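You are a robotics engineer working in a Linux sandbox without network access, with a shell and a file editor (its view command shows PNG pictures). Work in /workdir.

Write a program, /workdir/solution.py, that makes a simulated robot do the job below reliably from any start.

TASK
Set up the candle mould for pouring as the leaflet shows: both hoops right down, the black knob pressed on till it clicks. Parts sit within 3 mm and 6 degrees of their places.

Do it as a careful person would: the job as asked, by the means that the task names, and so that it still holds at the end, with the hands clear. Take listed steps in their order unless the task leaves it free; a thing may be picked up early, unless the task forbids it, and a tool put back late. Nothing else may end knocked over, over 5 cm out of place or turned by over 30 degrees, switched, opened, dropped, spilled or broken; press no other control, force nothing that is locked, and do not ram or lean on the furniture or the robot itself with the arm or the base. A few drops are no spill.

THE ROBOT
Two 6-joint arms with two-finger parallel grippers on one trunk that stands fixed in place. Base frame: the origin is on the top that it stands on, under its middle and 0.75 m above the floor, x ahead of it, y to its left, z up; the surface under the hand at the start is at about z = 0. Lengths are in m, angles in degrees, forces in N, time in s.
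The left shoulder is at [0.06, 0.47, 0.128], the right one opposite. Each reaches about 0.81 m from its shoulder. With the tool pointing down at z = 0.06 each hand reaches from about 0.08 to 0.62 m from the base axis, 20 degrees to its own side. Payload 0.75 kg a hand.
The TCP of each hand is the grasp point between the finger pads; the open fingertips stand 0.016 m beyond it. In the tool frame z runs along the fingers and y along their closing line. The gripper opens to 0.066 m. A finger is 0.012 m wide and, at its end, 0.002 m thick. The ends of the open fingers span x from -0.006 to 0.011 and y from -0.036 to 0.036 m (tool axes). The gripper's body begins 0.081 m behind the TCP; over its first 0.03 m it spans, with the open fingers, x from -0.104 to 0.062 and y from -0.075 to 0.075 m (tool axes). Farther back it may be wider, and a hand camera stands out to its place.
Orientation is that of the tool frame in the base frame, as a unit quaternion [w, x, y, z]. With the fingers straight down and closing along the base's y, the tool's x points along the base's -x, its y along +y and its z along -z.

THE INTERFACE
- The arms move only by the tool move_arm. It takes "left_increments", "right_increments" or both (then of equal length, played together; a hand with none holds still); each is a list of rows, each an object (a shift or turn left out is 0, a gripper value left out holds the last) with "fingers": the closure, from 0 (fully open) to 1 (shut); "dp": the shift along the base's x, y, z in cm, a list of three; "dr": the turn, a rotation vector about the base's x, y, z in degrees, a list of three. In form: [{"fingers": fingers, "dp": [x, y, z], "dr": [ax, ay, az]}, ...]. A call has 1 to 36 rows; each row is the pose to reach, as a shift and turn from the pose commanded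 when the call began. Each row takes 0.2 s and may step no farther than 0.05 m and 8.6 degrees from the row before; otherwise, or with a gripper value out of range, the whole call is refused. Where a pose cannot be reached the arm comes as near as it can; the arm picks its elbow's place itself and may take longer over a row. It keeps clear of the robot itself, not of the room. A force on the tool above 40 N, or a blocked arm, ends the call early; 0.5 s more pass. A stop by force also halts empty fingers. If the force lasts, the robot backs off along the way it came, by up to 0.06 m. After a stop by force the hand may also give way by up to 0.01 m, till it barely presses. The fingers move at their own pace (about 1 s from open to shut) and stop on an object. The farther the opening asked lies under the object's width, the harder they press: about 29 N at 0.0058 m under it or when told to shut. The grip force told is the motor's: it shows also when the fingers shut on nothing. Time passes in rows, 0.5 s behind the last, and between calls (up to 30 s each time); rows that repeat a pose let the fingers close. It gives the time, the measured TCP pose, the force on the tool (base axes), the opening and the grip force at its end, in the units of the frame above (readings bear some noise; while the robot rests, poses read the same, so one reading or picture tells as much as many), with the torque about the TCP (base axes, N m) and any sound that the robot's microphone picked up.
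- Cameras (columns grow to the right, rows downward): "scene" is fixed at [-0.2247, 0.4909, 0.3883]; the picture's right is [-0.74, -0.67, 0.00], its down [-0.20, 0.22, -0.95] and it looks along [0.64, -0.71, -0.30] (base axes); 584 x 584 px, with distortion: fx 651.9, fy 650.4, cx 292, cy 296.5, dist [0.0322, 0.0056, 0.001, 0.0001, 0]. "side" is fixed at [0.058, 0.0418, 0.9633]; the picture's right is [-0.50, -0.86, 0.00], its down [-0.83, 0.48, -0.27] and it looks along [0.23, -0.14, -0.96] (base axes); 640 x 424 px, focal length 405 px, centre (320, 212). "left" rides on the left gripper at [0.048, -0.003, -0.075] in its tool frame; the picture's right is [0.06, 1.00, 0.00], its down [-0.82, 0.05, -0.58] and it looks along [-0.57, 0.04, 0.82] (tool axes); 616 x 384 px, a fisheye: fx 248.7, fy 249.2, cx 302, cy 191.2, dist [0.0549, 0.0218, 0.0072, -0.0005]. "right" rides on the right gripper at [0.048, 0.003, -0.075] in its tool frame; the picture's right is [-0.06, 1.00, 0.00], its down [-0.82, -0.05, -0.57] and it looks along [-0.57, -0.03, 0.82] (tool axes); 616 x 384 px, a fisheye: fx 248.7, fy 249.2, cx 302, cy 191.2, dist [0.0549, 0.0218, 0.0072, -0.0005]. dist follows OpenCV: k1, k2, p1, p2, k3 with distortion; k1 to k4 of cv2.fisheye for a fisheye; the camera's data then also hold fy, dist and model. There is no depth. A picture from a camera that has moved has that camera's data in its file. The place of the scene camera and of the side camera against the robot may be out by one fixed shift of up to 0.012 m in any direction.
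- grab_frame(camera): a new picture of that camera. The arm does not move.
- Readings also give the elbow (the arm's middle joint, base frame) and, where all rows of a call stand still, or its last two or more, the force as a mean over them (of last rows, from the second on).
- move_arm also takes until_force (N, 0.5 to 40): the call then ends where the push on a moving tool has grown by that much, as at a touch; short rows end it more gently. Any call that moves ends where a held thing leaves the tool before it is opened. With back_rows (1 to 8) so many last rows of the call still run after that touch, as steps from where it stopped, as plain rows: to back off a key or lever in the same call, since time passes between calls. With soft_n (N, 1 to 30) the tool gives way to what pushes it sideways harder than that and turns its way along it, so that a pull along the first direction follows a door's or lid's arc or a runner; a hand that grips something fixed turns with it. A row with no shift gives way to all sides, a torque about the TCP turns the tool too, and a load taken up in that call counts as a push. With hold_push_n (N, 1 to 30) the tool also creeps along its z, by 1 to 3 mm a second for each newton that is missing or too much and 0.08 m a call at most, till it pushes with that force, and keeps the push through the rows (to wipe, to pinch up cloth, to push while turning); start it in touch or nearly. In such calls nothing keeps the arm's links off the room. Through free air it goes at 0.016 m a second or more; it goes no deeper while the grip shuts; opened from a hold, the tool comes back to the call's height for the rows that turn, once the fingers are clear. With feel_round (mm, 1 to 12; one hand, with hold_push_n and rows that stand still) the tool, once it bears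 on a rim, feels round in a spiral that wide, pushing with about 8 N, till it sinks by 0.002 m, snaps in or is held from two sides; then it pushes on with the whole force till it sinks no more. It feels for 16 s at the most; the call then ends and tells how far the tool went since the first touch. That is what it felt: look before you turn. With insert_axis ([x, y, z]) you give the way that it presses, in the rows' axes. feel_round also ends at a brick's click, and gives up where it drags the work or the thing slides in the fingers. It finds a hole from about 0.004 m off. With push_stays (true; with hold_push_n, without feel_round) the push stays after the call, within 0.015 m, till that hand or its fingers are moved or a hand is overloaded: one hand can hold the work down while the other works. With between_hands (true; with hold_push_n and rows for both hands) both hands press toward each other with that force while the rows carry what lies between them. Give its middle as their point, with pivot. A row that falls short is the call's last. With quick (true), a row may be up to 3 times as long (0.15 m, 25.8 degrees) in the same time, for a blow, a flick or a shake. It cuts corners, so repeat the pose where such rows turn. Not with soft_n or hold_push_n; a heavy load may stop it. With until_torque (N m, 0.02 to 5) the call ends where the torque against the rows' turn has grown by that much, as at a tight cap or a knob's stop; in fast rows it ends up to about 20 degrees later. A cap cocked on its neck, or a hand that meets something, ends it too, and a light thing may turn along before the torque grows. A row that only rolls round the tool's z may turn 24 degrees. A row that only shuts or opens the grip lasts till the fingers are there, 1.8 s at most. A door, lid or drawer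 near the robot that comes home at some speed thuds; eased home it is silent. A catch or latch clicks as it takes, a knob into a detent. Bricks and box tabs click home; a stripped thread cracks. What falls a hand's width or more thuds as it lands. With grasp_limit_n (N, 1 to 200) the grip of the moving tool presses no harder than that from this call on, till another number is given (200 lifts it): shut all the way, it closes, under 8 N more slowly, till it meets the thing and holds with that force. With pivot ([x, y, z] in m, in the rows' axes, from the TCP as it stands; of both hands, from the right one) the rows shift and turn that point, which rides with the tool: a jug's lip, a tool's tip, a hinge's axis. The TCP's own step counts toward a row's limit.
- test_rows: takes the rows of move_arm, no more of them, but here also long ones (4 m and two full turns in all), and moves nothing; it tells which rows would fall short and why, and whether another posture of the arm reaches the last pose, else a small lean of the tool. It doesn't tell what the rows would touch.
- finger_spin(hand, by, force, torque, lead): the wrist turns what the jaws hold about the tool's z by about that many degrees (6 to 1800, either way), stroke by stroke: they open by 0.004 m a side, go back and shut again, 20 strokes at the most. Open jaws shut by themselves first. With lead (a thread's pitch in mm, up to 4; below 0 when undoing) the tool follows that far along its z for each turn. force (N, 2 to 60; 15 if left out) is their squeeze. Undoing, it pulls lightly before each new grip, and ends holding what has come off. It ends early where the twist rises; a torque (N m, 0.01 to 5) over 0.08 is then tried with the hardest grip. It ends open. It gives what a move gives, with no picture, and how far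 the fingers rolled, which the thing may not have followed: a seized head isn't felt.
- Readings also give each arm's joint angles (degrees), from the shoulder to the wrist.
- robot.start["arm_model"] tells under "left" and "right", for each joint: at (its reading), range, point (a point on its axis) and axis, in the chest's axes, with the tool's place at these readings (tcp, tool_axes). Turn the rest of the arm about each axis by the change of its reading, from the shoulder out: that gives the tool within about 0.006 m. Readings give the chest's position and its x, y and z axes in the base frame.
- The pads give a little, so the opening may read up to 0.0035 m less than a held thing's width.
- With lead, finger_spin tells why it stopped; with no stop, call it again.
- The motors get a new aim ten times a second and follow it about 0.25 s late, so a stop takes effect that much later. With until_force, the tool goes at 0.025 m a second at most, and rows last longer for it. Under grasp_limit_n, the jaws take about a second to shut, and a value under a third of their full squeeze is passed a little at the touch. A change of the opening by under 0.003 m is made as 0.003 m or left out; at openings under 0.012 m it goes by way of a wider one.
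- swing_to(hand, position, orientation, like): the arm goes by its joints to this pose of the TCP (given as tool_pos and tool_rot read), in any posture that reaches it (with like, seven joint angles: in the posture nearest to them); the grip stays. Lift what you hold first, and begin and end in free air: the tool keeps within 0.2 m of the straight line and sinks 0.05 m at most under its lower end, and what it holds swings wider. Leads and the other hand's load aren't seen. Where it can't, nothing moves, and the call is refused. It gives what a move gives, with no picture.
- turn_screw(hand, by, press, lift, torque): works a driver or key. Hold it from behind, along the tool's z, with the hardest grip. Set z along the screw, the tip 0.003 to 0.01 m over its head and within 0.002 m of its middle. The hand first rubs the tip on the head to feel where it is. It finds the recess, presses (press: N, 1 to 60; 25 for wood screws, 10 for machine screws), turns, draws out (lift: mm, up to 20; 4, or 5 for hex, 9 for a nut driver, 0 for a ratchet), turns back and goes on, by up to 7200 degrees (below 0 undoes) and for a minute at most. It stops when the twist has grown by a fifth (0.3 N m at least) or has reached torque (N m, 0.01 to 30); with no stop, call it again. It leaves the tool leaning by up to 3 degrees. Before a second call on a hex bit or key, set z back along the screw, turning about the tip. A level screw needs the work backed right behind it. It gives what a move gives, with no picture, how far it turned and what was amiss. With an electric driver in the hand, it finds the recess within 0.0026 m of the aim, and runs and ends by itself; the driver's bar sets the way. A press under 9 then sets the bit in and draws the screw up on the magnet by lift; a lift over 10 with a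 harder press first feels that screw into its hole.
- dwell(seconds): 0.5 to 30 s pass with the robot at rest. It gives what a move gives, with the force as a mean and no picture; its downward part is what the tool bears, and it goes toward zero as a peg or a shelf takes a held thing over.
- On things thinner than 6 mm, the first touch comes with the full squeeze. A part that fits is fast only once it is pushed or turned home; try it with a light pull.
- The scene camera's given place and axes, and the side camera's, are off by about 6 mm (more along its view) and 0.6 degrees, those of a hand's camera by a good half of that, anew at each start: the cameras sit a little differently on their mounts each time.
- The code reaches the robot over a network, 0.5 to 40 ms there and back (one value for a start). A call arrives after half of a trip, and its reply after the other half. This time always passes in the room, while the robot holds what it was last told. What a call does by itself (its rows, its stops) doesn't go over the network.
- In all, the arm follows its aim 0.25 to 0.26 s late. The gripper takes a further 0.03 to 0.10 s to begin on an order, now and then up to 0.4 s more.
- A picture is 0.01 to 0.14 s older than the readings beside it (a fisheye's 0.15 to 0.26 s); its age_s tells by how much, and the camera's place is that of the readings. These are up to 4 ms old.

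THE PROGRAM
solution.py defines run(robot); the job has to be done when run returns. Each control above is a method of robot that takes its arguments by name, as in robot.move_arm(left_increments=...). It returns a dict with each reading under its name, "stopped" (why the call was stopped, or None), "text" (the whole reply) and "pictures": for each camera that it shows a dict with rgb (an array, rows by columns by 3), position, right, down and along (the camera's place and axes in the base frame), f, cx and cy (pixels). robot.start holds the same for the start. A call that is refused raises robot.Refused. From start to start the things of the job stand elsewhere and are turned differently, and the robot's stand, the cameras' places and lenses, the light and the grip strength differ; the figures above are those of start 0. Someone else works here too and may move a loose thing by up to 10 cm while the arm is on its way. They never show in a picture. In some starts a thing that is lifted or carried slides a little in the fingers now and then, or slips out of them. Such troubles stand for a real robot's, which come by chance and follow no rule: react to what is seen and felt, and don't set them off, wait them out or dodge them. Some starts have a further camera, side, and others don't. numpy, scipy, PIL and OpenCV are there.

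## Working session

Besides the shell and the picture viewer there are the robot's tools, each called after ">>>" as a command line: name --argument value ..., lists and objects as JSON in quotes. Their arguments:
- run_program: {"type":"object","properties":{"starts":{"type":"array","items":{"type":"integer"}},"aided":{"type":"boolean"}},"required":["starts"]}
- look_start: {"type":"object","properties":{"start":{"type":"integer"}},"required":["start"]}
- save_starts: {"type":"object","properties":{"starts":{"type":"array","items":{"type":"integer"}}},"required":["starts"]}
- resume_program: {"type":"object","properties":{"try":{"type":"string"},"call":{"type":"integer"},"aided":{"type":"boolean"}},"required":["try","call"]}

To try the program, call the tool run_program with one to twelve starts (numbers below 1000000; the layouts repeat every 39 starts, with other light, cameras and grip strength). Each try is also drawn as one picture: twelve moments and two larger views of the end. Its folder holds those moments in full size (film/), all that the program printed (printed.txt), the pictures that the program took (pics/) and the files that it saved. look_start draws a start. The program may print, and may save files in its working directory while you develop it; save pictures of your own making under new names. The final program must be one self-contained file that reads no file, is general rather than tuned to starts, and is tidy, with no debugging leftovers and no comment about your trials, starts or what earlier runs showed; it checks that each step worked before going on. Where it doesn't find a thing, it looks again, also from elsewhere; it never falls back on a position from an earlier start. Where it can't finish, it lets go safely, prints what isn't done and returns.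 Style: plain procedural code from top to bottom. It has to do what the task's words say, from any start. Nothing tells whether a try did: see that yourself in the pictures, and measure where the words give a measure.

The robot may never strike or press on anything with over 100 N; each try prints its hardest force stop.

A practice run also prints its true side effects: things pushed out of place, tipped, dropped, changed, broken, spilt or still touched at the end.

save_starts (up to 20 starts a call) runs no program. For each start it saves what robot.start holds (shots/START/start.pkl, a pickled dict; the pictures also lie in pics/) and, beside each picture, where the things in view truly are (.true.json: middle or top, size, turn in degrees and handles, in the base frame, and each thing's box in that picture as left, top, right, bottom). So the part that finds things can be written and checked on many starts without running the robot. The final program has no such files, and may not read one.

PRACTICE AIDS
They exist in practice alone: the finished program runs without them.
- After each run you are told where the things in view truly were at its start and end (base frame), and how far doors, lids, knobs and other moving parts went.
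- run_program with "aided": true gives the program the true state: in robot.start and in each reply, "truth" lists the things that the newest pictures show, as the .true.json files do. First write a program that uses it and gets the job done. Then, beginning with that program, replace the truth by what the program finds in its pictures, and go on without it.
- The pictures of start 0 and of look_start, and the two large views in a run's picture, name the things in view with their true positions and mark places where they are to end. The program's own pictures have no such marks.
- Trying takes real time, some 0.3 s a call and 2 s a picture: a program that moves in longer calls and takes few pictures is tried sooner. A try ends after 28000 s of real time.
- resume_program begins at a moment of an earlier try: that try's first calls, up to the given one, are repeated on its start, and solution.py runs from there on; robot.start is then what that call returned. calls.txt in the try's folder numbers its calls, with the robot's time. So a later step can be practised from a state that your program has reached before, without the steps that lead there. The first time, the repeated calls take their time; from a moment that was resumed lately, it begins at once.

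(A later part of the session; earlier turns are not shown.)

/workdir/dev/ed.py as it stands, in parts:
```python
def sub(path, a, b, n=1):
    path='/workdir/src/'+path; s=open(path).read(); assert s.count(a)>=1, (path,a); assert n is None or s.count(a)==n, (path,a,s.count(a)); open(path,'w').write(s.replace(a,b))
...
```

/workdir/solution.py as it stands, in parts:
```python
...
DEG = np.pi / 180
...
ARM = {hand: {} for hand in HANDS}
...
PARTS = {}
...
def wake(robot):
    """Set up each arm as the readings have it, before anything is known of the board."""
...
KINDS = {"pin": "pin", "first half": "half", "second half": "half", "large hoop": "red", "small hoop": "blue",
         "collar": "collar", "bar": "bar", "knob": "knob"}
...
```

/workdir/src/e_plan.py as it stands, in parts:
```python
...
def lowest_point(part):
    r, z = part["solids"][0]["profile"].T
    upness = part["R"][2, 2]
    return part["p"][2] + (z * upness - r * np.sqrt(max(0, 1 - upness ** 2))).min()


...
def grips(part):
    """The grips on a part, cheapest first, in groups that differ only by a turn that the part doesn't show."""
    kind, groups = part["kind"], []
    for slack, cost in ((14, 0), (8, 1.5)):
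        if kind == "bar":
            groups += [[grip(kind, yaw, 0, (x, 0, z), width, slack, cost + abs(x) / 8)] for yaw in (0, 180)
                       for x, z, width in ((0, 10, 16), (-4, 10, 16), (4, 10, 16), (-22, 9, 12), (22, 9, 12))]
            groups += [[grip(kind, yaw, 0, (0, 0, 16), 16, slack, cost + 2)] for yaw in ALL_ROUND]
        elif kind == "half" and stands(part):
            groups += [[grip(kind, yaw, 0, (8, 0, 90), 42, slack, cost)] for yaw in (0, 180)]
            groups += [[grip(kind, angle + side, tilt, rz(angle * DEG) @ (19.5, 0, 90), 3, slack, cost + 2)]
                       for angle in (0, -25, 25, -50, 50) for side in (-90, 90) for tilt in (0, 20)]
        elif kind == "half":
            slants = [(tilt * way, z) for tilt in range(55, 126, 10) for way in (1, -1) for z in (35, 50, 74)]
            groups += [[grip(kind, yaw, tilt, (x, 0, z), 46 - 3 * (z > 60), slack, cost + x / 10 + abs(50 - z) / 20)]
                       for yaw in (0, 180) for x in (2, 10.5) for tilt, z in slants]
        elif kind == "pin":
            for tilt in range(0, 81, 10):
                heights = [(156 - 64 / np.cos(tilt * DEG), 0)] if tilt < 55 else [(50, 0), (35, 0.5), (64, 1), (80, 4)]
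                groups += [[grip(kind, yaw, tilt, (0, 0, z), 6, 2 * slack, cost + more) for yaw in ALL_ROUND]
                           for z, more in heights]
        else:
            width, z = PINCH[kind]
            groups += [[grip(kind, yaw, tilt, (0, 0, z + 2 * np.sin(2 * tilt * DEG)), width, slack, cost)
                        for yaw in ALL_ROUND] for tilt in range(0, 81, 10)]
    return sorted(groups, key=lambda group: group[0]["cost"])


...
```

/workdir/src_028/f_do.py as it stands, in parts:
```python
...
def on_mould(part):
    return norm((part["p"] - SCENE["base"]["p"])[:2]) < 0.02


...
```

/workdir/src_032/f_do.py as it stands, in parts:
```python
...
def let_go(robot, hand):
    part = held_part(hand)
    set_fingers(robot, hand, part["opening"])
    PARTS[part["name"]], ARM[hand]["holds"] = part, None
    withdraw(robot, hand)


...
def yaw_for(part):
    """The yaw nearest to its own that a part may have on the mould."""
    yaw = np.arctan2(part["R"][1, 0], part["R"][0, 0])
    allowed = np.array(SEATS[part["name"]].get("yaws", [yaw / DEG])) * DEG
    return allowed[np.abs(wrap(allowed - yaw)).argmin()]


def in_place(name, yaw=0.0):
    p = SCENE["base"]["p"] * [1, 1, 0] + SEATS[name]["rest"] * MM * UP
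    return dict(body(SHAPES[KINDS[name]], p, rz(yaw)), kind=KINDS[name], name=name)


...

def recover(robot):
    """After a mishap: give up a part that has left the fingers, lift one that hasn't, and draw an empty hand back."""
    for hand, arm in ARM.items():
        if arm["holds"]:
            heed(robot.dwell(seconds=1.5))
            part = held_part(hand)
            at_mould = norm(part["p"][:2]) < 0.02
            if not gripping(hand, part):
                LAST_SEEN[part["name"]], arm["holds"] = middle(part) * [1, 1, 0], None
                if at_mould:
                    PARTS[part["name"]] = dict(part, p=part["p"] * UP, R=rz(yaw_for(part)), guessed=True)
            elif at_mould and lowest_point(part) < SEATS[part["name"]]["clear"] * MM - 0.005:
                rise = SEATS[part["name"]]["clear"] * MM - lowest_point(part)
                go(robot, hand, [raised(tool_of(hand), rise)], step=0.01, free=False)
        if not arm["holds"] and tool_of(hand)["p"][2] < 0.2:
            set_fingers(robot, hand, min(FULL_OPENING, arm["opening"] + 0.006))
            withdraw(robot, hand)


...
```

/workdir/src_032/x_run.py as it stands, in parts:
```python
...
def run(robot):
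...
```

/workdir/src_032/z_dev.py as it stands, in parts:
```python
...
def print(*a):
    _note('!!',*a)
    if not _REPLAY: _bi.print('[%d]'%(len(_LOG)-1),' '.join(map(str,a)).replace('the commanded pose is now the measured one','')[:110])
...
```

View /workdir/pics/m.png

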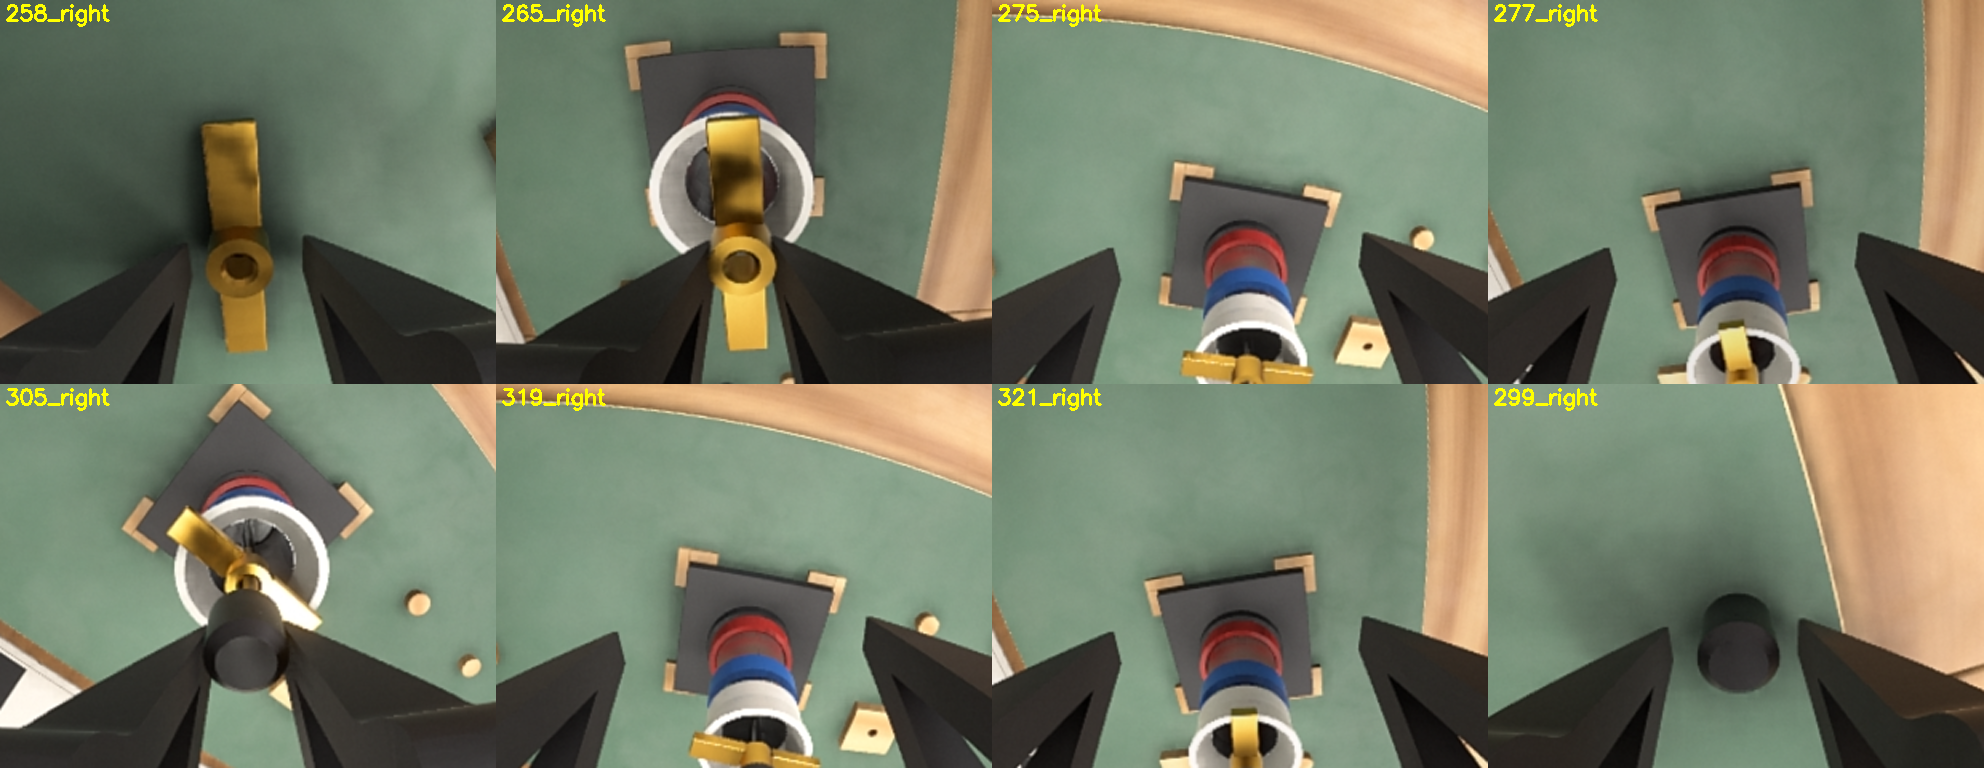

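```bash
cd /workdir; cat dev/ed.py; cat dev/hook_topple.py | head -50; cat mkresume.sh; ls dev | tr '\n' ' '; cat dev/rp.py | head -60
```

```text
def sub(path, a, b, n=1):
    path='/workdir/src/'+path; s=open(path).read(); assert s.count(a)>=1, (path,a); assert n is None or s.count(a)==n, (path,a,s.count(a)); open(path,'w').write(s.replace(a,b))
def fn(path, name, new, upto=None):
    """replace top-level function name (through upto) by new text"""
    import re
    path='/workdir/src/'+path; s=open(path).read(); i=s.index('def '+name+'('); k=s.index('def '+upto+'(') if upto else i
    m=re.search(r'\n\n\n(?=\S)',s[k:]); j=k+m.end() if m else len(s)
    open(path,'w').write(s[:i]+(new.strip('\n')+'\n\n\n' if new.strip() else '')+s[j:])

# dev: topple each half once onto its cut side, at a random free spot
_seat=seat_part; _DROPPED=set()
def seat_part(robot,hand,name,yaw):
    if name in WHICH and name not in _DROPPED:
        _DROPPED.add(name); held=ARM[hand]['holds']; cloud=obstacles(); tree=cKDTree(cloud[:,:2])
        rng=np.random.default_rng(int(ARM['left']['lens']['focal'][0]*1000)+len(name))
        for _ in range(3000):
            spot=np.array([rng.uniform(-0.13,0.13),rng.uniform(-0.3,0.25)]); a=rng.uniform(0,6.28)
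            part=dict(p=np.r_[spot,MAT+0.003],R=rz(a)@ry(-25*DEG)); tool=tool_for(part,held)
            line=spot+np.outer(np.linspace(-0.01,0.12,8),-rz(a)[:2,0])
            if tree.query(line)[0].min()>0.035 and pose_cost(hand,[tool,backed(tool,0.05)],0.066,cloud)<2: break
        travel(robot,hand,raised(tool,0.02)); go(robot,hand,[tool],step=0.01)
        set_fingers(robot,hand,0.066); _note('  DROP',name,(spot*1e3).round(),'falls toward',(-rz(a)[:2,0]).round(2))
        raise RuntimeError('dropped by the harness')
    return _seat(robot,hand,name,yaw)
_install=install
def install(robot,name):
    return name in UPTO and _install(robot,name)
#!/bin/bash
# mkresume.sh RUN CALL first_name [extra python file]
cd /workdir; { cat src/[a-w]_*.py src/x_run.py; [ -n "$4" ] && cat $4; cat <<P

def run(robot):
    _resume(robot,'$1/mark_$2.pkl'); heed(robot.start)
    todo = list(KINDS); todo = todo[todo.index("$3"):]
    if 'prelude' in globals(): prelude(robot)
    try:
        while todo and install(robot, todo[0]):
            todo.pop(0)
            if globals().get('ONLY') and len(KINDS)-len(todo)>=ONLY: break
    except (RuntimeError, LookupError) as trouble:
        print(f"{todo[0]}: {trouble}")
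    stand_clear(robot)
    print("Not done: " + ", ".join(todo) if todo else "The mould is set up.")
P
cat src/z_dev.py; } > solution.py
G2.pkl V.pkl W.pkl an1.py an2.py an3.py ba.py cam.py collect.py cover.py ed.py geo.py heldstat.py hook_drop.py hook_drop2.py hook_drop3.py hook_topple.py jstat.py kin.py lib0.py lib1.py mksv.py mont.py plan39.py quick.py replay.py rp.py rstat.py show.py sv t1.py t10.py t11.py t12.py t13.py t14.py t15.py t16.py t17.py t18.py t19.py t2.py t20.py t21.py t22.py t23.py t24.py t25.py t26.py t27.py t28.py t29.py t3.py t30.py t31.py t32.py t33.py t34.py t35.py t36.py t37.py t38.py t39.py t4.py t40.py t41.py t42.py t5.py t6.py t7.py t8.py t9.py unused.py vis.py zoom.py import pickle,sys,os,numpy as np,cv2,importlib.util
from PIL import Image
np.set_printoptions(precision=2,suppress=True,linewidth=200)
os.environ['REPLAY']='1'
def load(path='/workdir/solution.py'):
    sp=importlib.util.spec_from_file_location('sol',path); m=importlib.util.module_from_spec(sp); sp.loader.exec_module(m); return m
class End(BaseException): pass
class Fake:
    Refused=type('Refused',(Exception,),{})
    def __init__(s,run): s.L=pickle.load(open(f'/workdir/runs/{run}/log.pkl','rb')); s.start=s.L[0][2]; s.i=0
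    def __getattr__(s,n):
        def call(**k):
            s.i+=1
            if s.i>=len(s.L) or s.L[s.i][0]!=n: print('replay ends at',s.i,n); raise End()
            return s.L[s.i][2]
        return call
def draw(cam,sets,s=2,box=None,gamma=0.8,text=''):
    x0,y0,x1,y1=box or (0,0,616,384)
    im=(255*(np.clip(cam['img'][y0:y1,x0:x1],0,255)/255.)**gamma).astype(np.uint8)
    im=cv2.resize(im,None,fx=s,fy=s,interpolation=cv2.INTER_CUBIC)
    for uv,col in sets:
        for u,v in uv:
            if abs(u)<2000 and abs(v)<2000: cv2.circle(im,(int(((u-x0+.5)*s-.5)*16),int(((v-y0+.5)*s-.5)*16)),10,col,-1,cv2.LINE_AA,4)
    cv2.putText(im,text,(4,14),0,.5,(255,255,0),1,cv2.LINE_AA)
    return im
def tile(ims,cols,out='/workdir/pics/m.png'):
    w=max(i.shape[1] for i in ims);h=max(i.shape[0] for i in ims)
    W=np.zeros((h*((len(ims)+cols-1)//cols),w*min(cols,len(ims)),3),np.uint8)
    for k,im in enumerate(ims): W[(k//cols)*h:(k//cols)*h+im.shape[0],(k%cols)*w:(k%cols)*w+im.shape[1]]=im if im.ndim==3 else im[...,None]
    Image.fromarray(W).save(out)
```

```bash
cd /workdir/dev; python3 - <<'E'
from ed import *
sub('e_plan.py',"(-22, 9, 12), (22, 9, 12)","(-26, 9, 12), (26, 9, 12)")
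sub('f_do.py','''            elif at_mould and lowest_point(part)''','''            elif at_mould and capped():
                let_go(robot, hand)
            elif at_mould and lowest_point(part)''')
sub('f_do.py','''def recover(robot):''','''def capped():
    """Whether the knob is on, so that nothing can be lifted off the mould."""
    return "knob" in PARTS and on_mould(PARTS["knob"])


def recover(robot):''')
sub('x_run.py','''def run(robot):
    wake(robot)
    todo = list(KINDS)
''','''def run(robot):
    """Install the parts in the leaflet's order.  The bar may turn as the knob goes on, so it is seen to once more."""
    wake(robot)
    todo = [*KINDS, "bar"]
''')
sub('x_run.py','", ".join(todo)','", ".join(dict.fromkeys(todo))')
E
cat > /workdir/dev/hook_bar.py <<'E'

# dev: leave the bar askew until the knob is on
_seat=seat_part; _judge=judge
def seat_part(robot,hand,name,yaw):
    if name=="bar":
        rng=np.random.default_rng(int(ARM['left']['lens']['focal'][0]*1000)); d=rng.choice([-1,1])*rng.choice([5.5,7,9,14,25])
        yaw+=d*DEG; print('HOOK bar off by',d)
    return _seat(robot,hand,name,yaw)
def judge(robot,name):
    if name=="bar" and not capped():
        PARTS[name]=in_place(name,yaw_for(PARTS[name])); return True
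    return _judge(robot,name)
E
cd /workdir; ./build.sh; cat dev/hook_bar.py >> solution.py; python3 -c "import ast;ast.parse(open('/workdir/solution.py').read())"
```

```text
(no output)
```

>>> run_program --starts '[206,207,208,209,210,211]'

```text
start 206: the program ran to its end; ended at 621 s after 270 calls; force stops 0; side effects: none; picture: runs/033_start206/film.png
truly, at the start (base frame, m): wick pin middle [0.397, 0.05, 0.087], turned -178.0 degrees; mould half middle [0.291, -0.01, 0.059], turned -176.0 degrees; mould half middle [0.238, 0.154, 0.059], turned -34.0 degrees; large hoop middle [0.302, -0.303, 0.017], turned 92.0 degrees; small hoop middle [0.293, -0.393, 0.017], turned 88.0 degrees; pouring collar middle [0.479, -0.105, 0.023], turned -24.0 degrees; centring bar middle [0.448, -0.398, 0.016], turned -32.0 degrees; wick knob middle [0.389, 0.172, 0.02], turned 163.0 degrees; tea towel middle [0.421, 0.5, 0.003], its own corners [[0.536, 0.667, 0.001], [0.531, 0.665, 0.003], [0.532, 0.659, 0.004], [0.532, 0.654, 0.006]], 26% lying open; mould base middle [0.365, -0.115, 0.022], turned -90.0 degrees; mould kit board middle [0.385, -0.115, 0.011], turned -90.0 degrees; mould leaflet middle [0.67, -0.115, 0.133], turned -90.0 degrees
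truly, at the end (base frame, m): wick pin middle [0.364, -0.116, 0.093], turned 159.0 degrees; mould half middle [0.365, -0.126, 0.075], turned -89.0 degrees; mould half middle [0.365, -0.103, 0.075], turned 90.0 degrees; large hoop middle [0.365, -0.115, 0.043], turned 90.0 degrees; small hoop middle [0.365, -0.115, 0.095], turned 103.0 degrees; pouring collar middle [0.365, -0.115, 0.127], turned -9.0 degrees; centring bar middle [0.363, -0.116, 0.148], turned 93.0 degrees; wick knob middle [0.364, -0.116, 0.168], turned 122.0 degrees; tea towel middle [0.421, 0.5, 0.003], its own corners [[0.536, 0.667, 0.001], [0.531, 0.665, 0.003], [0.532, 0.659, 0.004], [0.532, 0.654, 0.006]], 26% lying open
[131] small hoop: it isn't where it was
[194] HOOK bar off by 5.5
[270] The mould is set up.

start 207: the program ran to its end; ended at 632 s after 271 calls; force stops 0; side effects: none; picture: runs/033_start207/film.png
truly, at the start (base frame, m): wick pin middle [0.481, -0.08, 0.087], turned 82.0 degrees; mould half middle [0.289, 0.131, 0.059], turned -128.0 degrees; mould half middle [0.217, -0.01, 0.059], turned -24.0 degrees; large hoop middle [0.313, -0.272, 0.017], turned -170.0 degrees; small hoop middle [0.222, -0.31, 0.017], turned -156.0 degrees; pouring collar middle [0.448, -0.29, 0.023], turned -84.0 degrees; centring bar middle [0.459, -0.395, 0.016], turned -117.0 degrees; wick knob middle [0.468, 0.194, 0.02], turned 98.0 degrees; mould base middle [0.365, -0.115, 0.022], turned -90.0 degrees; mould kit board middle [0.385, -0.115, 0.011], turned -90.0 degrees; mould leaflet middle [0.667, -0.097, 0.133], turned -90.0 degrees
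truly, at the end (base frame, m): wick pin middle [0.365, -0.115, 0.093], turned 75.0 degrees; mould half middle [0.365, -0.103, 0.075], turned 90.0 degrees; mould half middle [0.365, -0.127, 0.075], turned -90.0 degrees; large hoop middle [0.365, -0.115, 0.043], turned 174.0 degrees; small hoop middle [0.365, -0.115, 0.095], turned -157.0 degrees; pouring collar middle [0.365, -0.115, 0.127], turned -70.0 degrees; centring bar middle [0.365, -0.115, 0.148], turned -90.0 degrees; wick knob middle [0.365, -0.115, 0.168], turned 43.0 degrees; tea towel middle [0.421, 0.5, 0.003], its own corners [[0.536, 0.667, 0.001], [0.531, 0.665, 0.003], [0.532, 0.659, 0.004], [0.532, 0.654, 0.006]], 26% lying open
[185] HOOK bar off by 5.5
[271] The mould is set up.

start 208: the program ran to its end; ended at 603 s after 282 calls; force stops 0; side effects: none; picture: runs/033_start208/film.png
truly, at the start (base frame, m): wick pin middle [0.469, 0.062, 0.087], turned -19.0 degrees; mould half middle [0.233, -0.15, 0.059], turned 95.0 degrees; mould half middle [0.227, -0.083, 0.059], turned 172.0 degrees; large hoop middle [0.265, -0.219, 0.017], turned -70.0 degrees; small hoop middle [0.243, -0.337, 0.017], turned 145.0 degrees; pouring collar middle [0.477, -0.087, 0.023], turned 91.0 degrees; centring bar middle [0.416, -0.433, 0.016], turned 93.0 degrees; wick knob middle [0.371, 0.206, 0.02], turned 87.0 degrees; tea towel middle [0.421, 0.5, 0.003], its own corners [[0.536, 0.667, 0.001], [0.531, 0.665, 0.003], [0.532, 0.659, 0.004], [0.532, 0.654, 0.006]], 26% lying open; mould base middle [0.365, -0.115, 0.022], turned -90.0 degrees
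truly, at the end (base frame, m): wick pin middle [0.365, -0.115, 0.093], turned -38.0 degrees; mould half middle [0.365, -0.103, 0.075], turned 91.0 degrees; mould half middle [0.366, -0.126, 0.075], turned -88.0 degrees; large hoop middle [0.366, -0.114, 0.043], turned -129.0 degrees; small hoop middle [0.365, -0.115, 0.095], turned 159.0 degrees; pouring collar middle [0.365, -0.116, 0.127], turned 137.0 degrees; centring bar middle [0.365, -0.116, 0.148], turned 91.0 degrees; wick knob middle [0.365, -0.116, 0.168], turned 33.0 degrees; tea towel middle [0.421, 0.5, 0.003], its own corners [[0.536, 0.667, 0.001], [0.531, 0.665, 0.003], [0.532, 0.659, 0.004], [0.532, 0.654, 0.006]], 26% lying open
[210] HOOK bar off by 5.5
[282] The mould is set up.

start 209: the program ran to its end; ended at 624 s after 266 calls; force stops 0; side effects: none; picture: runs/033_start209/film.png
truly, at the start (base frame, m): wick pin middle [0.307, 0.041, 0.02], turned -119.0 degrees; mould half middle [0.277, 0.103, 0.059], turned -87.0 degrees; mould half middle [0.248, -0.105, 0.059], turned 140.0 degrees; large hoop middle [0.232, -0.221, 0.017], turned 19.0 degrees; small hoop middle [0.321, -0.289, 0.017], turned -96.0 degrees; pouring collar middle [0.522, -0.224, 0.023], turned 72.0 degrees; centring bar middle [0.429, -0.433, 0.016], turned -26.0 degrees; wick knob middle [0.413, 0.201, 0.02], turned 62.0 degrees; tea towel middle [0.421, 0.5, 0.003], its own corners [[0.536, 0.667, 0.001], [0.531, 0.665, 0.003], [0.532, 0.659, 0.004], [0.532, 0.654, 0.006]], 26% lying open; mould base middle [0.365, -0.115, 0.022], turned -90.0 degrees; mould kit board middle [0.385, -0.115, 0.011], turned -90.0 degrees
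truly, at the end (base frame, m): wick pin middle [0.365, -0.115, 0.093], turned -44.0 degrees; mould half middle [0.365, -0.126, 0.075], turned -90.0 degrees; mould half middle [0.365, -0.103, 0.075], turned 90.0 degrees; large hoop middle [0.365, -0.115, 0.043], turned 21.0 degrees; small hoop middle [0.365, -0.115, 0.095], turned -82.0 degrees; pouring collar middle [0.364, -0.115, 0.127], turned 27.0 degrees; centring bar middle [0.365, -0.115, 0.148], turned 95.0 degrees; wick knob middle [0.365, -0.115, 0.168], turned 12.0 degrees; tea towel middle [0.421, 0.5, 0.003], its own corners [[0.536, 0.667, 0.001], [0.531, 0.665, 0.003], [0.532, 0.659, 0.004], [0.532, 0.654, 0.006]], 26% lying open
[195] HOOK bar off by 5.5
[266] The mould is set up.

start 210: the program ran to its end; ended at 638 s after 273 calls; force stops 0; side effects: none; picture: runs/033_start210/film.png
truly, at the start (base frame, m): wick pin middle [0.403, -0.061, 0.087], turned 4.0 degrees; mould half middle [0.181, -0.081, 0.059], turned 165.0 degrees; mould half middle [0.299, 0.156, 0.059], turned -75.0 degrees; large hoop middle [0.224, -0.229, 0.017], turned -154.0 degrees; small hoop middle [0.291, -0.376, 0.017], turned 48.0 degrees; pouring collar middle [0.475, -0.149, 0.023], turned 83.0 degrees; centring bar middle [0.395, -0.381, 0.016], turned 29.0 degrees; wick knob middle [0.369, 0.167, 0.02], turned 98.0 degrees; mould base middle [0.315, -0.115, 0.022], turned -90.0 degrees; mould kit board middle [0.335, -0.115, 0.011], turned -90.0 degrees; mould leaflet middle [0.62, -0.115, 0.133], turned -90.0 degrees
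truly, at the end (base frame, m): wick pin middle [0.315, -0.115, 0.093], turned 0.0 degrees; mould half middle [0.315, -0.127, 0.075], turned -90.0 degrees; mould half middle [0.316, -0.103, 0.075], turned 89.0 degrees; large hoop middle [0.315, -0.115, 0.043], turned 146.0 degrees; small hoop middle [0.315, -0.115, 0.095], turned 76.0 degrees; pouring collar middle [0.315, -0.115, 0.127], turned 127.0 degrees; centring bar middle [0.315, -0.115, 0.148], turned 79.0 degrees; wick knob middle [0.315, -0.115, 0.168], turned 50.0 degrees; tea towel middle [0.372, 0.5, 0.003], its own corners [[0.486, 0.667, 0.001], [0.481, 0.665, 0.003], [0.482, 0.658, 0.004], [0.482, 0.654, 0.006]], 26% lying open; mould base middle [0.315, -0.115, 0.022], turned -90.0 degrees
[169] collar: it isn't where it was
[203] HOOK bar off by 5.5
[273] The mould is set up.

start 211: the program ran to its end; ended at 671 s after 292 calls; force stops 0; side effects: none; picture: runs/033_start211/film.png
truly, at the start (base frame, m): wick pin middle [0.387, -0.24, 0.087], turned -72.0 degrees; mould half middle [0.324, -0.247, 0.059], turned -78.0 degrees; mould half middle [0.27, 0.123, 0.059], turned -144.0 degrees; large hoop middle [0.219, -0.214, 0.017], turned -23.0 degrees; small hoop middle [0.237, -0.393, 0.017], turned -173.0 degrees; pouring collar middle [0.501, -0.247, 0.023], turned 116.0 degrees; centring bar middle [0.428, -0.367, 0.02], turned 145.0 degrees; wick knob middle [0.428, 0.143, 0.02], turned 14.0 degrees; tea towel middle [0.421, 0.5, 0.003], its own corners [[0.536, 0.667, 0.001], [0.531, 0.665, 0.003], [0.532, 0.659, 0.004], [0.532, 0.654, 0.006]], 26% lying open; mould base middle [0.365, -0.115, 0.022], turned -90.0 degrees; mould kit board middle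 [0.385, -0.115, 0.011], turned -90.0 degrees; ball finial middle [0.46, -0.16, 0.672], turned -90.0 degrees
truly, at the end (base frame, m): wick pin middle [0.365, -0.115, 0.093], turned -47.0 degrees; mould half middle [0.365, -0.127, 0.075], turned -90.0 degrees; mould half middle [0.365, -0.103, 0.075], turned 90.0 degrees; large hoop middle [0.365, -0.115, 0.043], turned -32.0 degrees; small hoop middle [0.365, -0.115, 0.095], turned -141.0 degrees; pouring collar middle [0.365, -0.115, 0.127], turned 160.0 degrees; centring bar middle [0.364, -0.116, 0.148], turned -89.0 degrees; wick knob middle [0.364, -0.116, 0.168], turned -68.0 degrees; tea towel middle [0.421, 0.5, 0.003], its own corners [[0.536, 0.667, 0.001], [0.531, 0.665, 0.003], [0.532, 0.659, 0.004], [0.532, 0.654, 0.006]], 26% lying open
[77] second half: the left arm was stopped: stopped in row 6 (left hand): the held thing left the tool; 
[201] HOOK bar off by 5.5
[233] knob: it isn't where it was
[292] The mould is set up.
```

```bash
cd /workdir; for s in 206 207 208 209 210 211; do echo "#### $s"; awk '/HOOK/{f=1} f' runs/033_start$s/notes.txt | grep -v "take knob\|shut 1[89]\|fit pic.* knob\|== knob" | cut -c1-150 | awk '/held.*knob/{n++} {print}' | tail -26; done | cut -c1-140 | head -150
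```

```text
#### 206
  held pic58 knob 0.62/61 at (-121.5 121.6 29.8) change (0.5 0.0 -0.6) (-0.1 0.3 0.0)
  settle 1 (1.7 -0.1 0.4)
  foot put (-120.9 118.6 9.3) [2.3, -6.7, 3.2]
  settle 0 (-0.6 -0.3 1.3)
  held pic61 knob 0.71/71 at (2.3 -0.6 185.7) change (-1.4 0.0 -0.1) (0.0 -0.3 0.0)
  settle 1 (-0.5 -0.2 0.8)
  foot 165 (0.6 0.7 164.8) [1.6, 1.8, -0.3]
  foot 156 (0.4 0.8 158.8) [2.4, 3.7, 3.8]
  foot 152 (-0.3 -0.1 158.8) [-5.7, -5.4, 0.8]
  call 237 ['heard: snap']
  foot 148 (0.1 1.0 157.5) [-0.4, 0.4, 5.9]
  settle 3 (0.2 -0.3 -0.4)
  judge pic63 knob 0.79/120 (-0.3 0.7 157.1) moved (0.1 1.0 -0.4) (-0.3 -0.2 -0.0)
== bar (call 247, pic 63)
  judge pic65 bar 0.64/122 (-0.9 0.5 141.0) moved (-0.5 0.9 -0.0) (-0.1 -0.1 6.2)
  take bar 2.48 right tilt 0 open 30 pinch (0.0 0.0 10.0) (-0.9 0.5 141.0)
  fit pic66 bar 0.54/45 (-1.3 1.1 138.7) moved (-0.5 0.6 -2.3) (0.8 1.9 0.9)
  fit pic67 bar 0.59/76 (-1.5 0.5 139.8) moved (-0.2 -0.6 1.2) (-0.9 -0.7 -0.2)
  settle 1 (0.3 -0.6 0.8)
  shut 15.6
  foot ease (-0.9 0.8 139.7) [-0.9, -0.2, 1.1]
  settle 3 (0.9 0.1 0.5)
== bar (call 265, pic 67)
  judge pic69 bar 0.67/135 (-1.7 -0.8 140.5) moved (-1.3 -0.4 -0.5) (0.5 -0.7 3.1)
!! The mould is set up.
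cpu 49 s, calls 270, pictures 69
#### 207
  call 228 ['heard: snap']
  foot 152 (0.2 0.2 157.7) [3.4, 3.6, 4.1]
  settle 0 (-0.3 -0.6 -0.7)
  judge pic60 knob 0.74/110 (0.4 0.7 157.2) moved (0.6 1.2 -0.3) (-0.2 0.1 -0.0)
== bar (call 234, pic 60)
  judge pic62 bar 0.66/116 (0.3 -0.2 140.9) moved (0.5 0.2 -0.1) (-0.2 -0.4 5.4)
  take bar 2.31 right tilt 0 open 30 pinch (0.0 0.0 10.0) (0.3 -0.2 140.9)
  fit pic63 bar 0.66/52 (0.1 1.0 137.2) moved (-0.2 1.2 -3.6) (3.6 2.0 0.5)
  fit pic64 bar 0.64/66 (0.3 0.4 140.1) moved (0.2 -0.5 2.8) (-2.4 -2.0 -0.4)
  settle 2 (-0.5 1.1 -0.4)
  shut 16.4
  foot ease (0.5 0.1 139.9) [5.1, 6.5, 6.7]
  settle 2 (-0.6 -0.3 0.5)
== bar (call 252, pic 64)
  judge pic66 bar 0.65/112 (0.2 0.2 140.8) moved (0.4 0.6 -0.2) (-0.2 -0.3 4.6)
  take bar 2.30 right tilt 0 open 30 pinch (0.0 0.0 10.0) (0.2 0.2 140.8)
  fit pic67 bar 0.65/50 (0.2 1.1 137.2) moved (-0.1 0.9 -3.6) (3.2 0.6 0.5)
  fit pic68 bar 0.67/85 (0.2 0.7 138.9) moved (0.1 -0.4 1.7) (-2.9 2.7 -0.6)
  settle 0 (0.7 0.1 1.5)
  shut 15.7
  foot ease (0.6 -0.0 138.8) [3.1, 3.3, 3.7]
  settle 1 (-0.1 -0.1 -0.7)
== bar (call 266, pic 68)
  judge pic70 bar 0.67/123 (-0.3 -0.6 140.9) moved (-0.1 -0.2 -0.1) (-0.5 -0.3 0.4)
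!! The mould is set up.
cpu 54 s, calls 271, pictures 70
#### 208
  settle 1 (-0.5 -0.5 0.4)
  held pic56 knob 0.68/69 at (-119.9 120.8 28.2) change (-0.5 -0.1 -0.2) (0.1 0.1 -0.0)
  settle 1 (-1.1 1.3 -0.4)
  foot put (-119.7 120.9 9.5) [-2.3, 6.6, 0.2]
  settle 0 (0.2 -0.7 0.2)
  held pic59 knob 0.50/48 at (-0.3 -1.9 185.4) change (0.5 -0.0 -1.8) (0.3 -0.4 0.0)
  settle 4 (0.9 -0.6 -0.1)
  foot 165 (-0.1 -0.9 165.1) [-1.1, -2.0, -1.5]
  foot 156 (0.2 0.7 159.2) [3.4, 4.8, 5.0]
  call 254 ['heard: snap']
  foot 152 (0.1 -0.3 158.1) [-1.7, -2.9, 0.5]
  settle 0 (-0.2 -0.2 -1.1)
  judge pic61 knob 0.61/92 (0.8 0.4 157.4) moved (0.9 0.9 -0.1) (0.3 0.1 -0.0)
== bar (call 260, pic 61)
  judge pic63 bar 0.61/106 (0.7 0.2 141.1) moved (0.8 0.7 0.1) (0.0 -1.5 5.1)
  take bar 2.34 right tilt 0 open 30 pinch (0.0 0.0 10.0) (0.7 0.2 141.1)
  fit pic64 bar 0.62/46 (0.3 1.7 136.9) moved (-0.5 1.5 -4.2) (3.7 0.7 0.5)
  fit pic65 bar 0.60/66 (0.6 2.0 137.7) moved (0.3 0.3 0.8) (-0.6 0.6 -1.3)
  settle 2 (0.3 -0.1 1.4)
  shut 15.2
  foot ease (-0.8 1.4 137.9) [2.8, 4.8, 1.8]
  settle 2 (0.5 0.0 0.2)
== bar (call 277, pic 65)
  judge pic67 bar 0.61/111 (0.3 -0.9 140.9) moved (0.3 -0.5 -0.1) (-0.2 -0.6 0.7)
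!! The mould is set up.
cpu 43 s, calls 282, pictures 67
#### 209
  settle 0 (-0.1 -0.4 0.5)
  held pic55 knob 0.61/62 at (-119.7 117.1 32.4) change (0.2 -0.1 -0.2) (0.1 0.4 0.0)
  settle 1 (0.2 0.7 0.5)
  foot put (-120.2 118.9 10.1) [1.1, -4.4, 2.1]
  settle 0 (-0.3 0.0 -0.2)
  held pic58 knob 0.61/59 at (-0.1 1.6 189.1) change (-0.9 -0.1 -0.4) (-0.1 -0.5 -0.0)
  settle 4 (-0.0 -1.1 -0.8)
  foot 165 (0.3 -1.6 164.9) [-1.4, -0.1, -1.0]
  foot 156 (0.7 0.5 158.7) [1.5, 1.6, 3.5]
  call 239 ['heard: snap']
  foot 152 (0.4 0.1 157.4) [-2.0, -1.9, 0.9]
  settle 0 (-0.3 -0.4 -0.4)
  judge pic60 knob 0.49/74 (0.5 0.3 157.6) moved (0.4 0.6 0.1) (0.7 0.5 -0.0)
== bar (call 245, pic 60)
  judge pic62 bar 0.57/95 (0.8 0.2 141.4) moved (0.6 0.5 0.4) (0.2 -0.4 4.9)
  take bar 2.40 right tilt 0 open 30 pinch (0.0 0.0 10.0) (0.8 0.2 141.4)
  fit pic63 bar 0.53/44 (1.6 -0.7 143.7) moved (0.9 -0.9 2.3) (-0.8 -2.2 0.9)
  fit pic64 bar 0.51/65 (0.4 -0.3 141.5) moved (-1.2 0.4 -2.2) (-2.5 2.4 -0.6)
  settle 2 (-0.8 -0.2 0.3)
  shut 16.1
  foot ease (0.7 1.1 141.2) [4.1, 4.1, 5.4]
  settle 1 (0.2 -0.6 -0.9)
== bar (call 261, pic 64)
  judge pic66 bar 0.59/107 (-0.0 -1.5 141.0) moved (-0.2 -1.2 0.0) (-1.0 -0.2 4.3)
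!! The mould is set up.
cpu 74 s, calls 266, pictures 66
#### 210
  settle 2 (-0.9 0.1 0.2)
  held pic58 knob 0.73/68 at (-119.8 119.2 28.8) change (-1.3 -0.1 -0.5) (0.1 -0.3 -0.0)
  settle 1 (-0.3 -0.1 -1.1)
  foot put (-120.2 119.5 9.6) [0.0, -3.6, 3.3]
  settle 1 (-0.4 0.3 -1.4)
  held pic61 knob 0.69/67 at (1.5 -2.0 187.7) change (0.9 -0.0 0.4) (0.4 -0.0 -0.0)
  settle 2 (-0.0 0.1 -1.0)
  foot 165 (0.4 -0.5 165.9) [2.8, 2.1, 0.7]
  call 246 ['heard: snap']
  foot 156 (0.7 0.1 157.6) [2.6, 3.5, 4.7]
  foot 152 (0.7 0.5 157.7) [0.3, 0.3, 2.5]
  settle 1 (-0.4 -0.5 -0.7)
  judge pic63 knob 0.54/81 (-0.6 0.0 157.3) moved (-0.1 1.1 -0.2) (-0.7 -0.6 -0.0)
== bar (call 254, pic 63)
  judge pic65 bar 0.66/112 (-0.2 0.2 140.7) moved (0.3 1.3 -0.3) (-0.5 -1.0 5.7)
  take bar 2.35 right tilt 0 open 30 pinch (0.0 0.0 10.0) (-0.2 0.2 140.7)
  fit pic66 bar 0.62/48 (0.1 1.6 137.1) moved (0.3 1.4 -3.6) (4.5 -0.2 0.5)
  fit pic67 bar 0.59/64 (0.5 1.8 139.5) moved (0.3 0.2 2.4) (6.2 -0.0 -1.3)
  settle 0 (-0.1 -0.5 1.4)
  shut 15.9
  foot ease (0.7 0.1 138.7) [1.4, 2.6, 3.5]
  settle 1 (-0.1 -0.2 -0.7)
== bar (call 268, pic 67)
  judge pic69 bar 0.25/45 (-0.8 -0.3 141.4) moved (-0.3 0.7 0.4) (0.2 0.2 -0.2)
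!! The mould is set up.
cpu 74 s, calls 273, pictures 69
#### 211
  settle 1 (-0.4 -0.7 0.8)
  foot put (-119.5 119.7 9.3) [-2.1, 6.4, -0.4]
!! knob: it isn't where it was
  settle 2 (-1.0 -0.2 0.7)
  held pic65 knob 0.54/53 at (0.7 0.7 188.1) change (0.3 0.0 -1.2) (0.2 -0.2 -0.0)
  settle 4 (-0.3 -0.5 -0.5)
  foot 165 (0.6 0.7 166.3) [4.5, 6.1, 2.5]
  foot 156 (0.1 0.1 159.2) [-2.2, -3.0, -0.1]
  foot 152 (1.8 1.9 158.9) [5.9, 4.8, 9.1]
  call 258 ['heard: snap']
  foot 148 (1.7 2.0 158.0) [0.0, 1.2, 7.8]
  settle 3 (-0.1 -0.2 -1.1)
  judge pic67 knob 0.66/101 (0.2 0.2 157.3) moved (0.3 0.4 -0.2) (0.1 -0.3 0.1)
== bar (call 267, pic 67)
```

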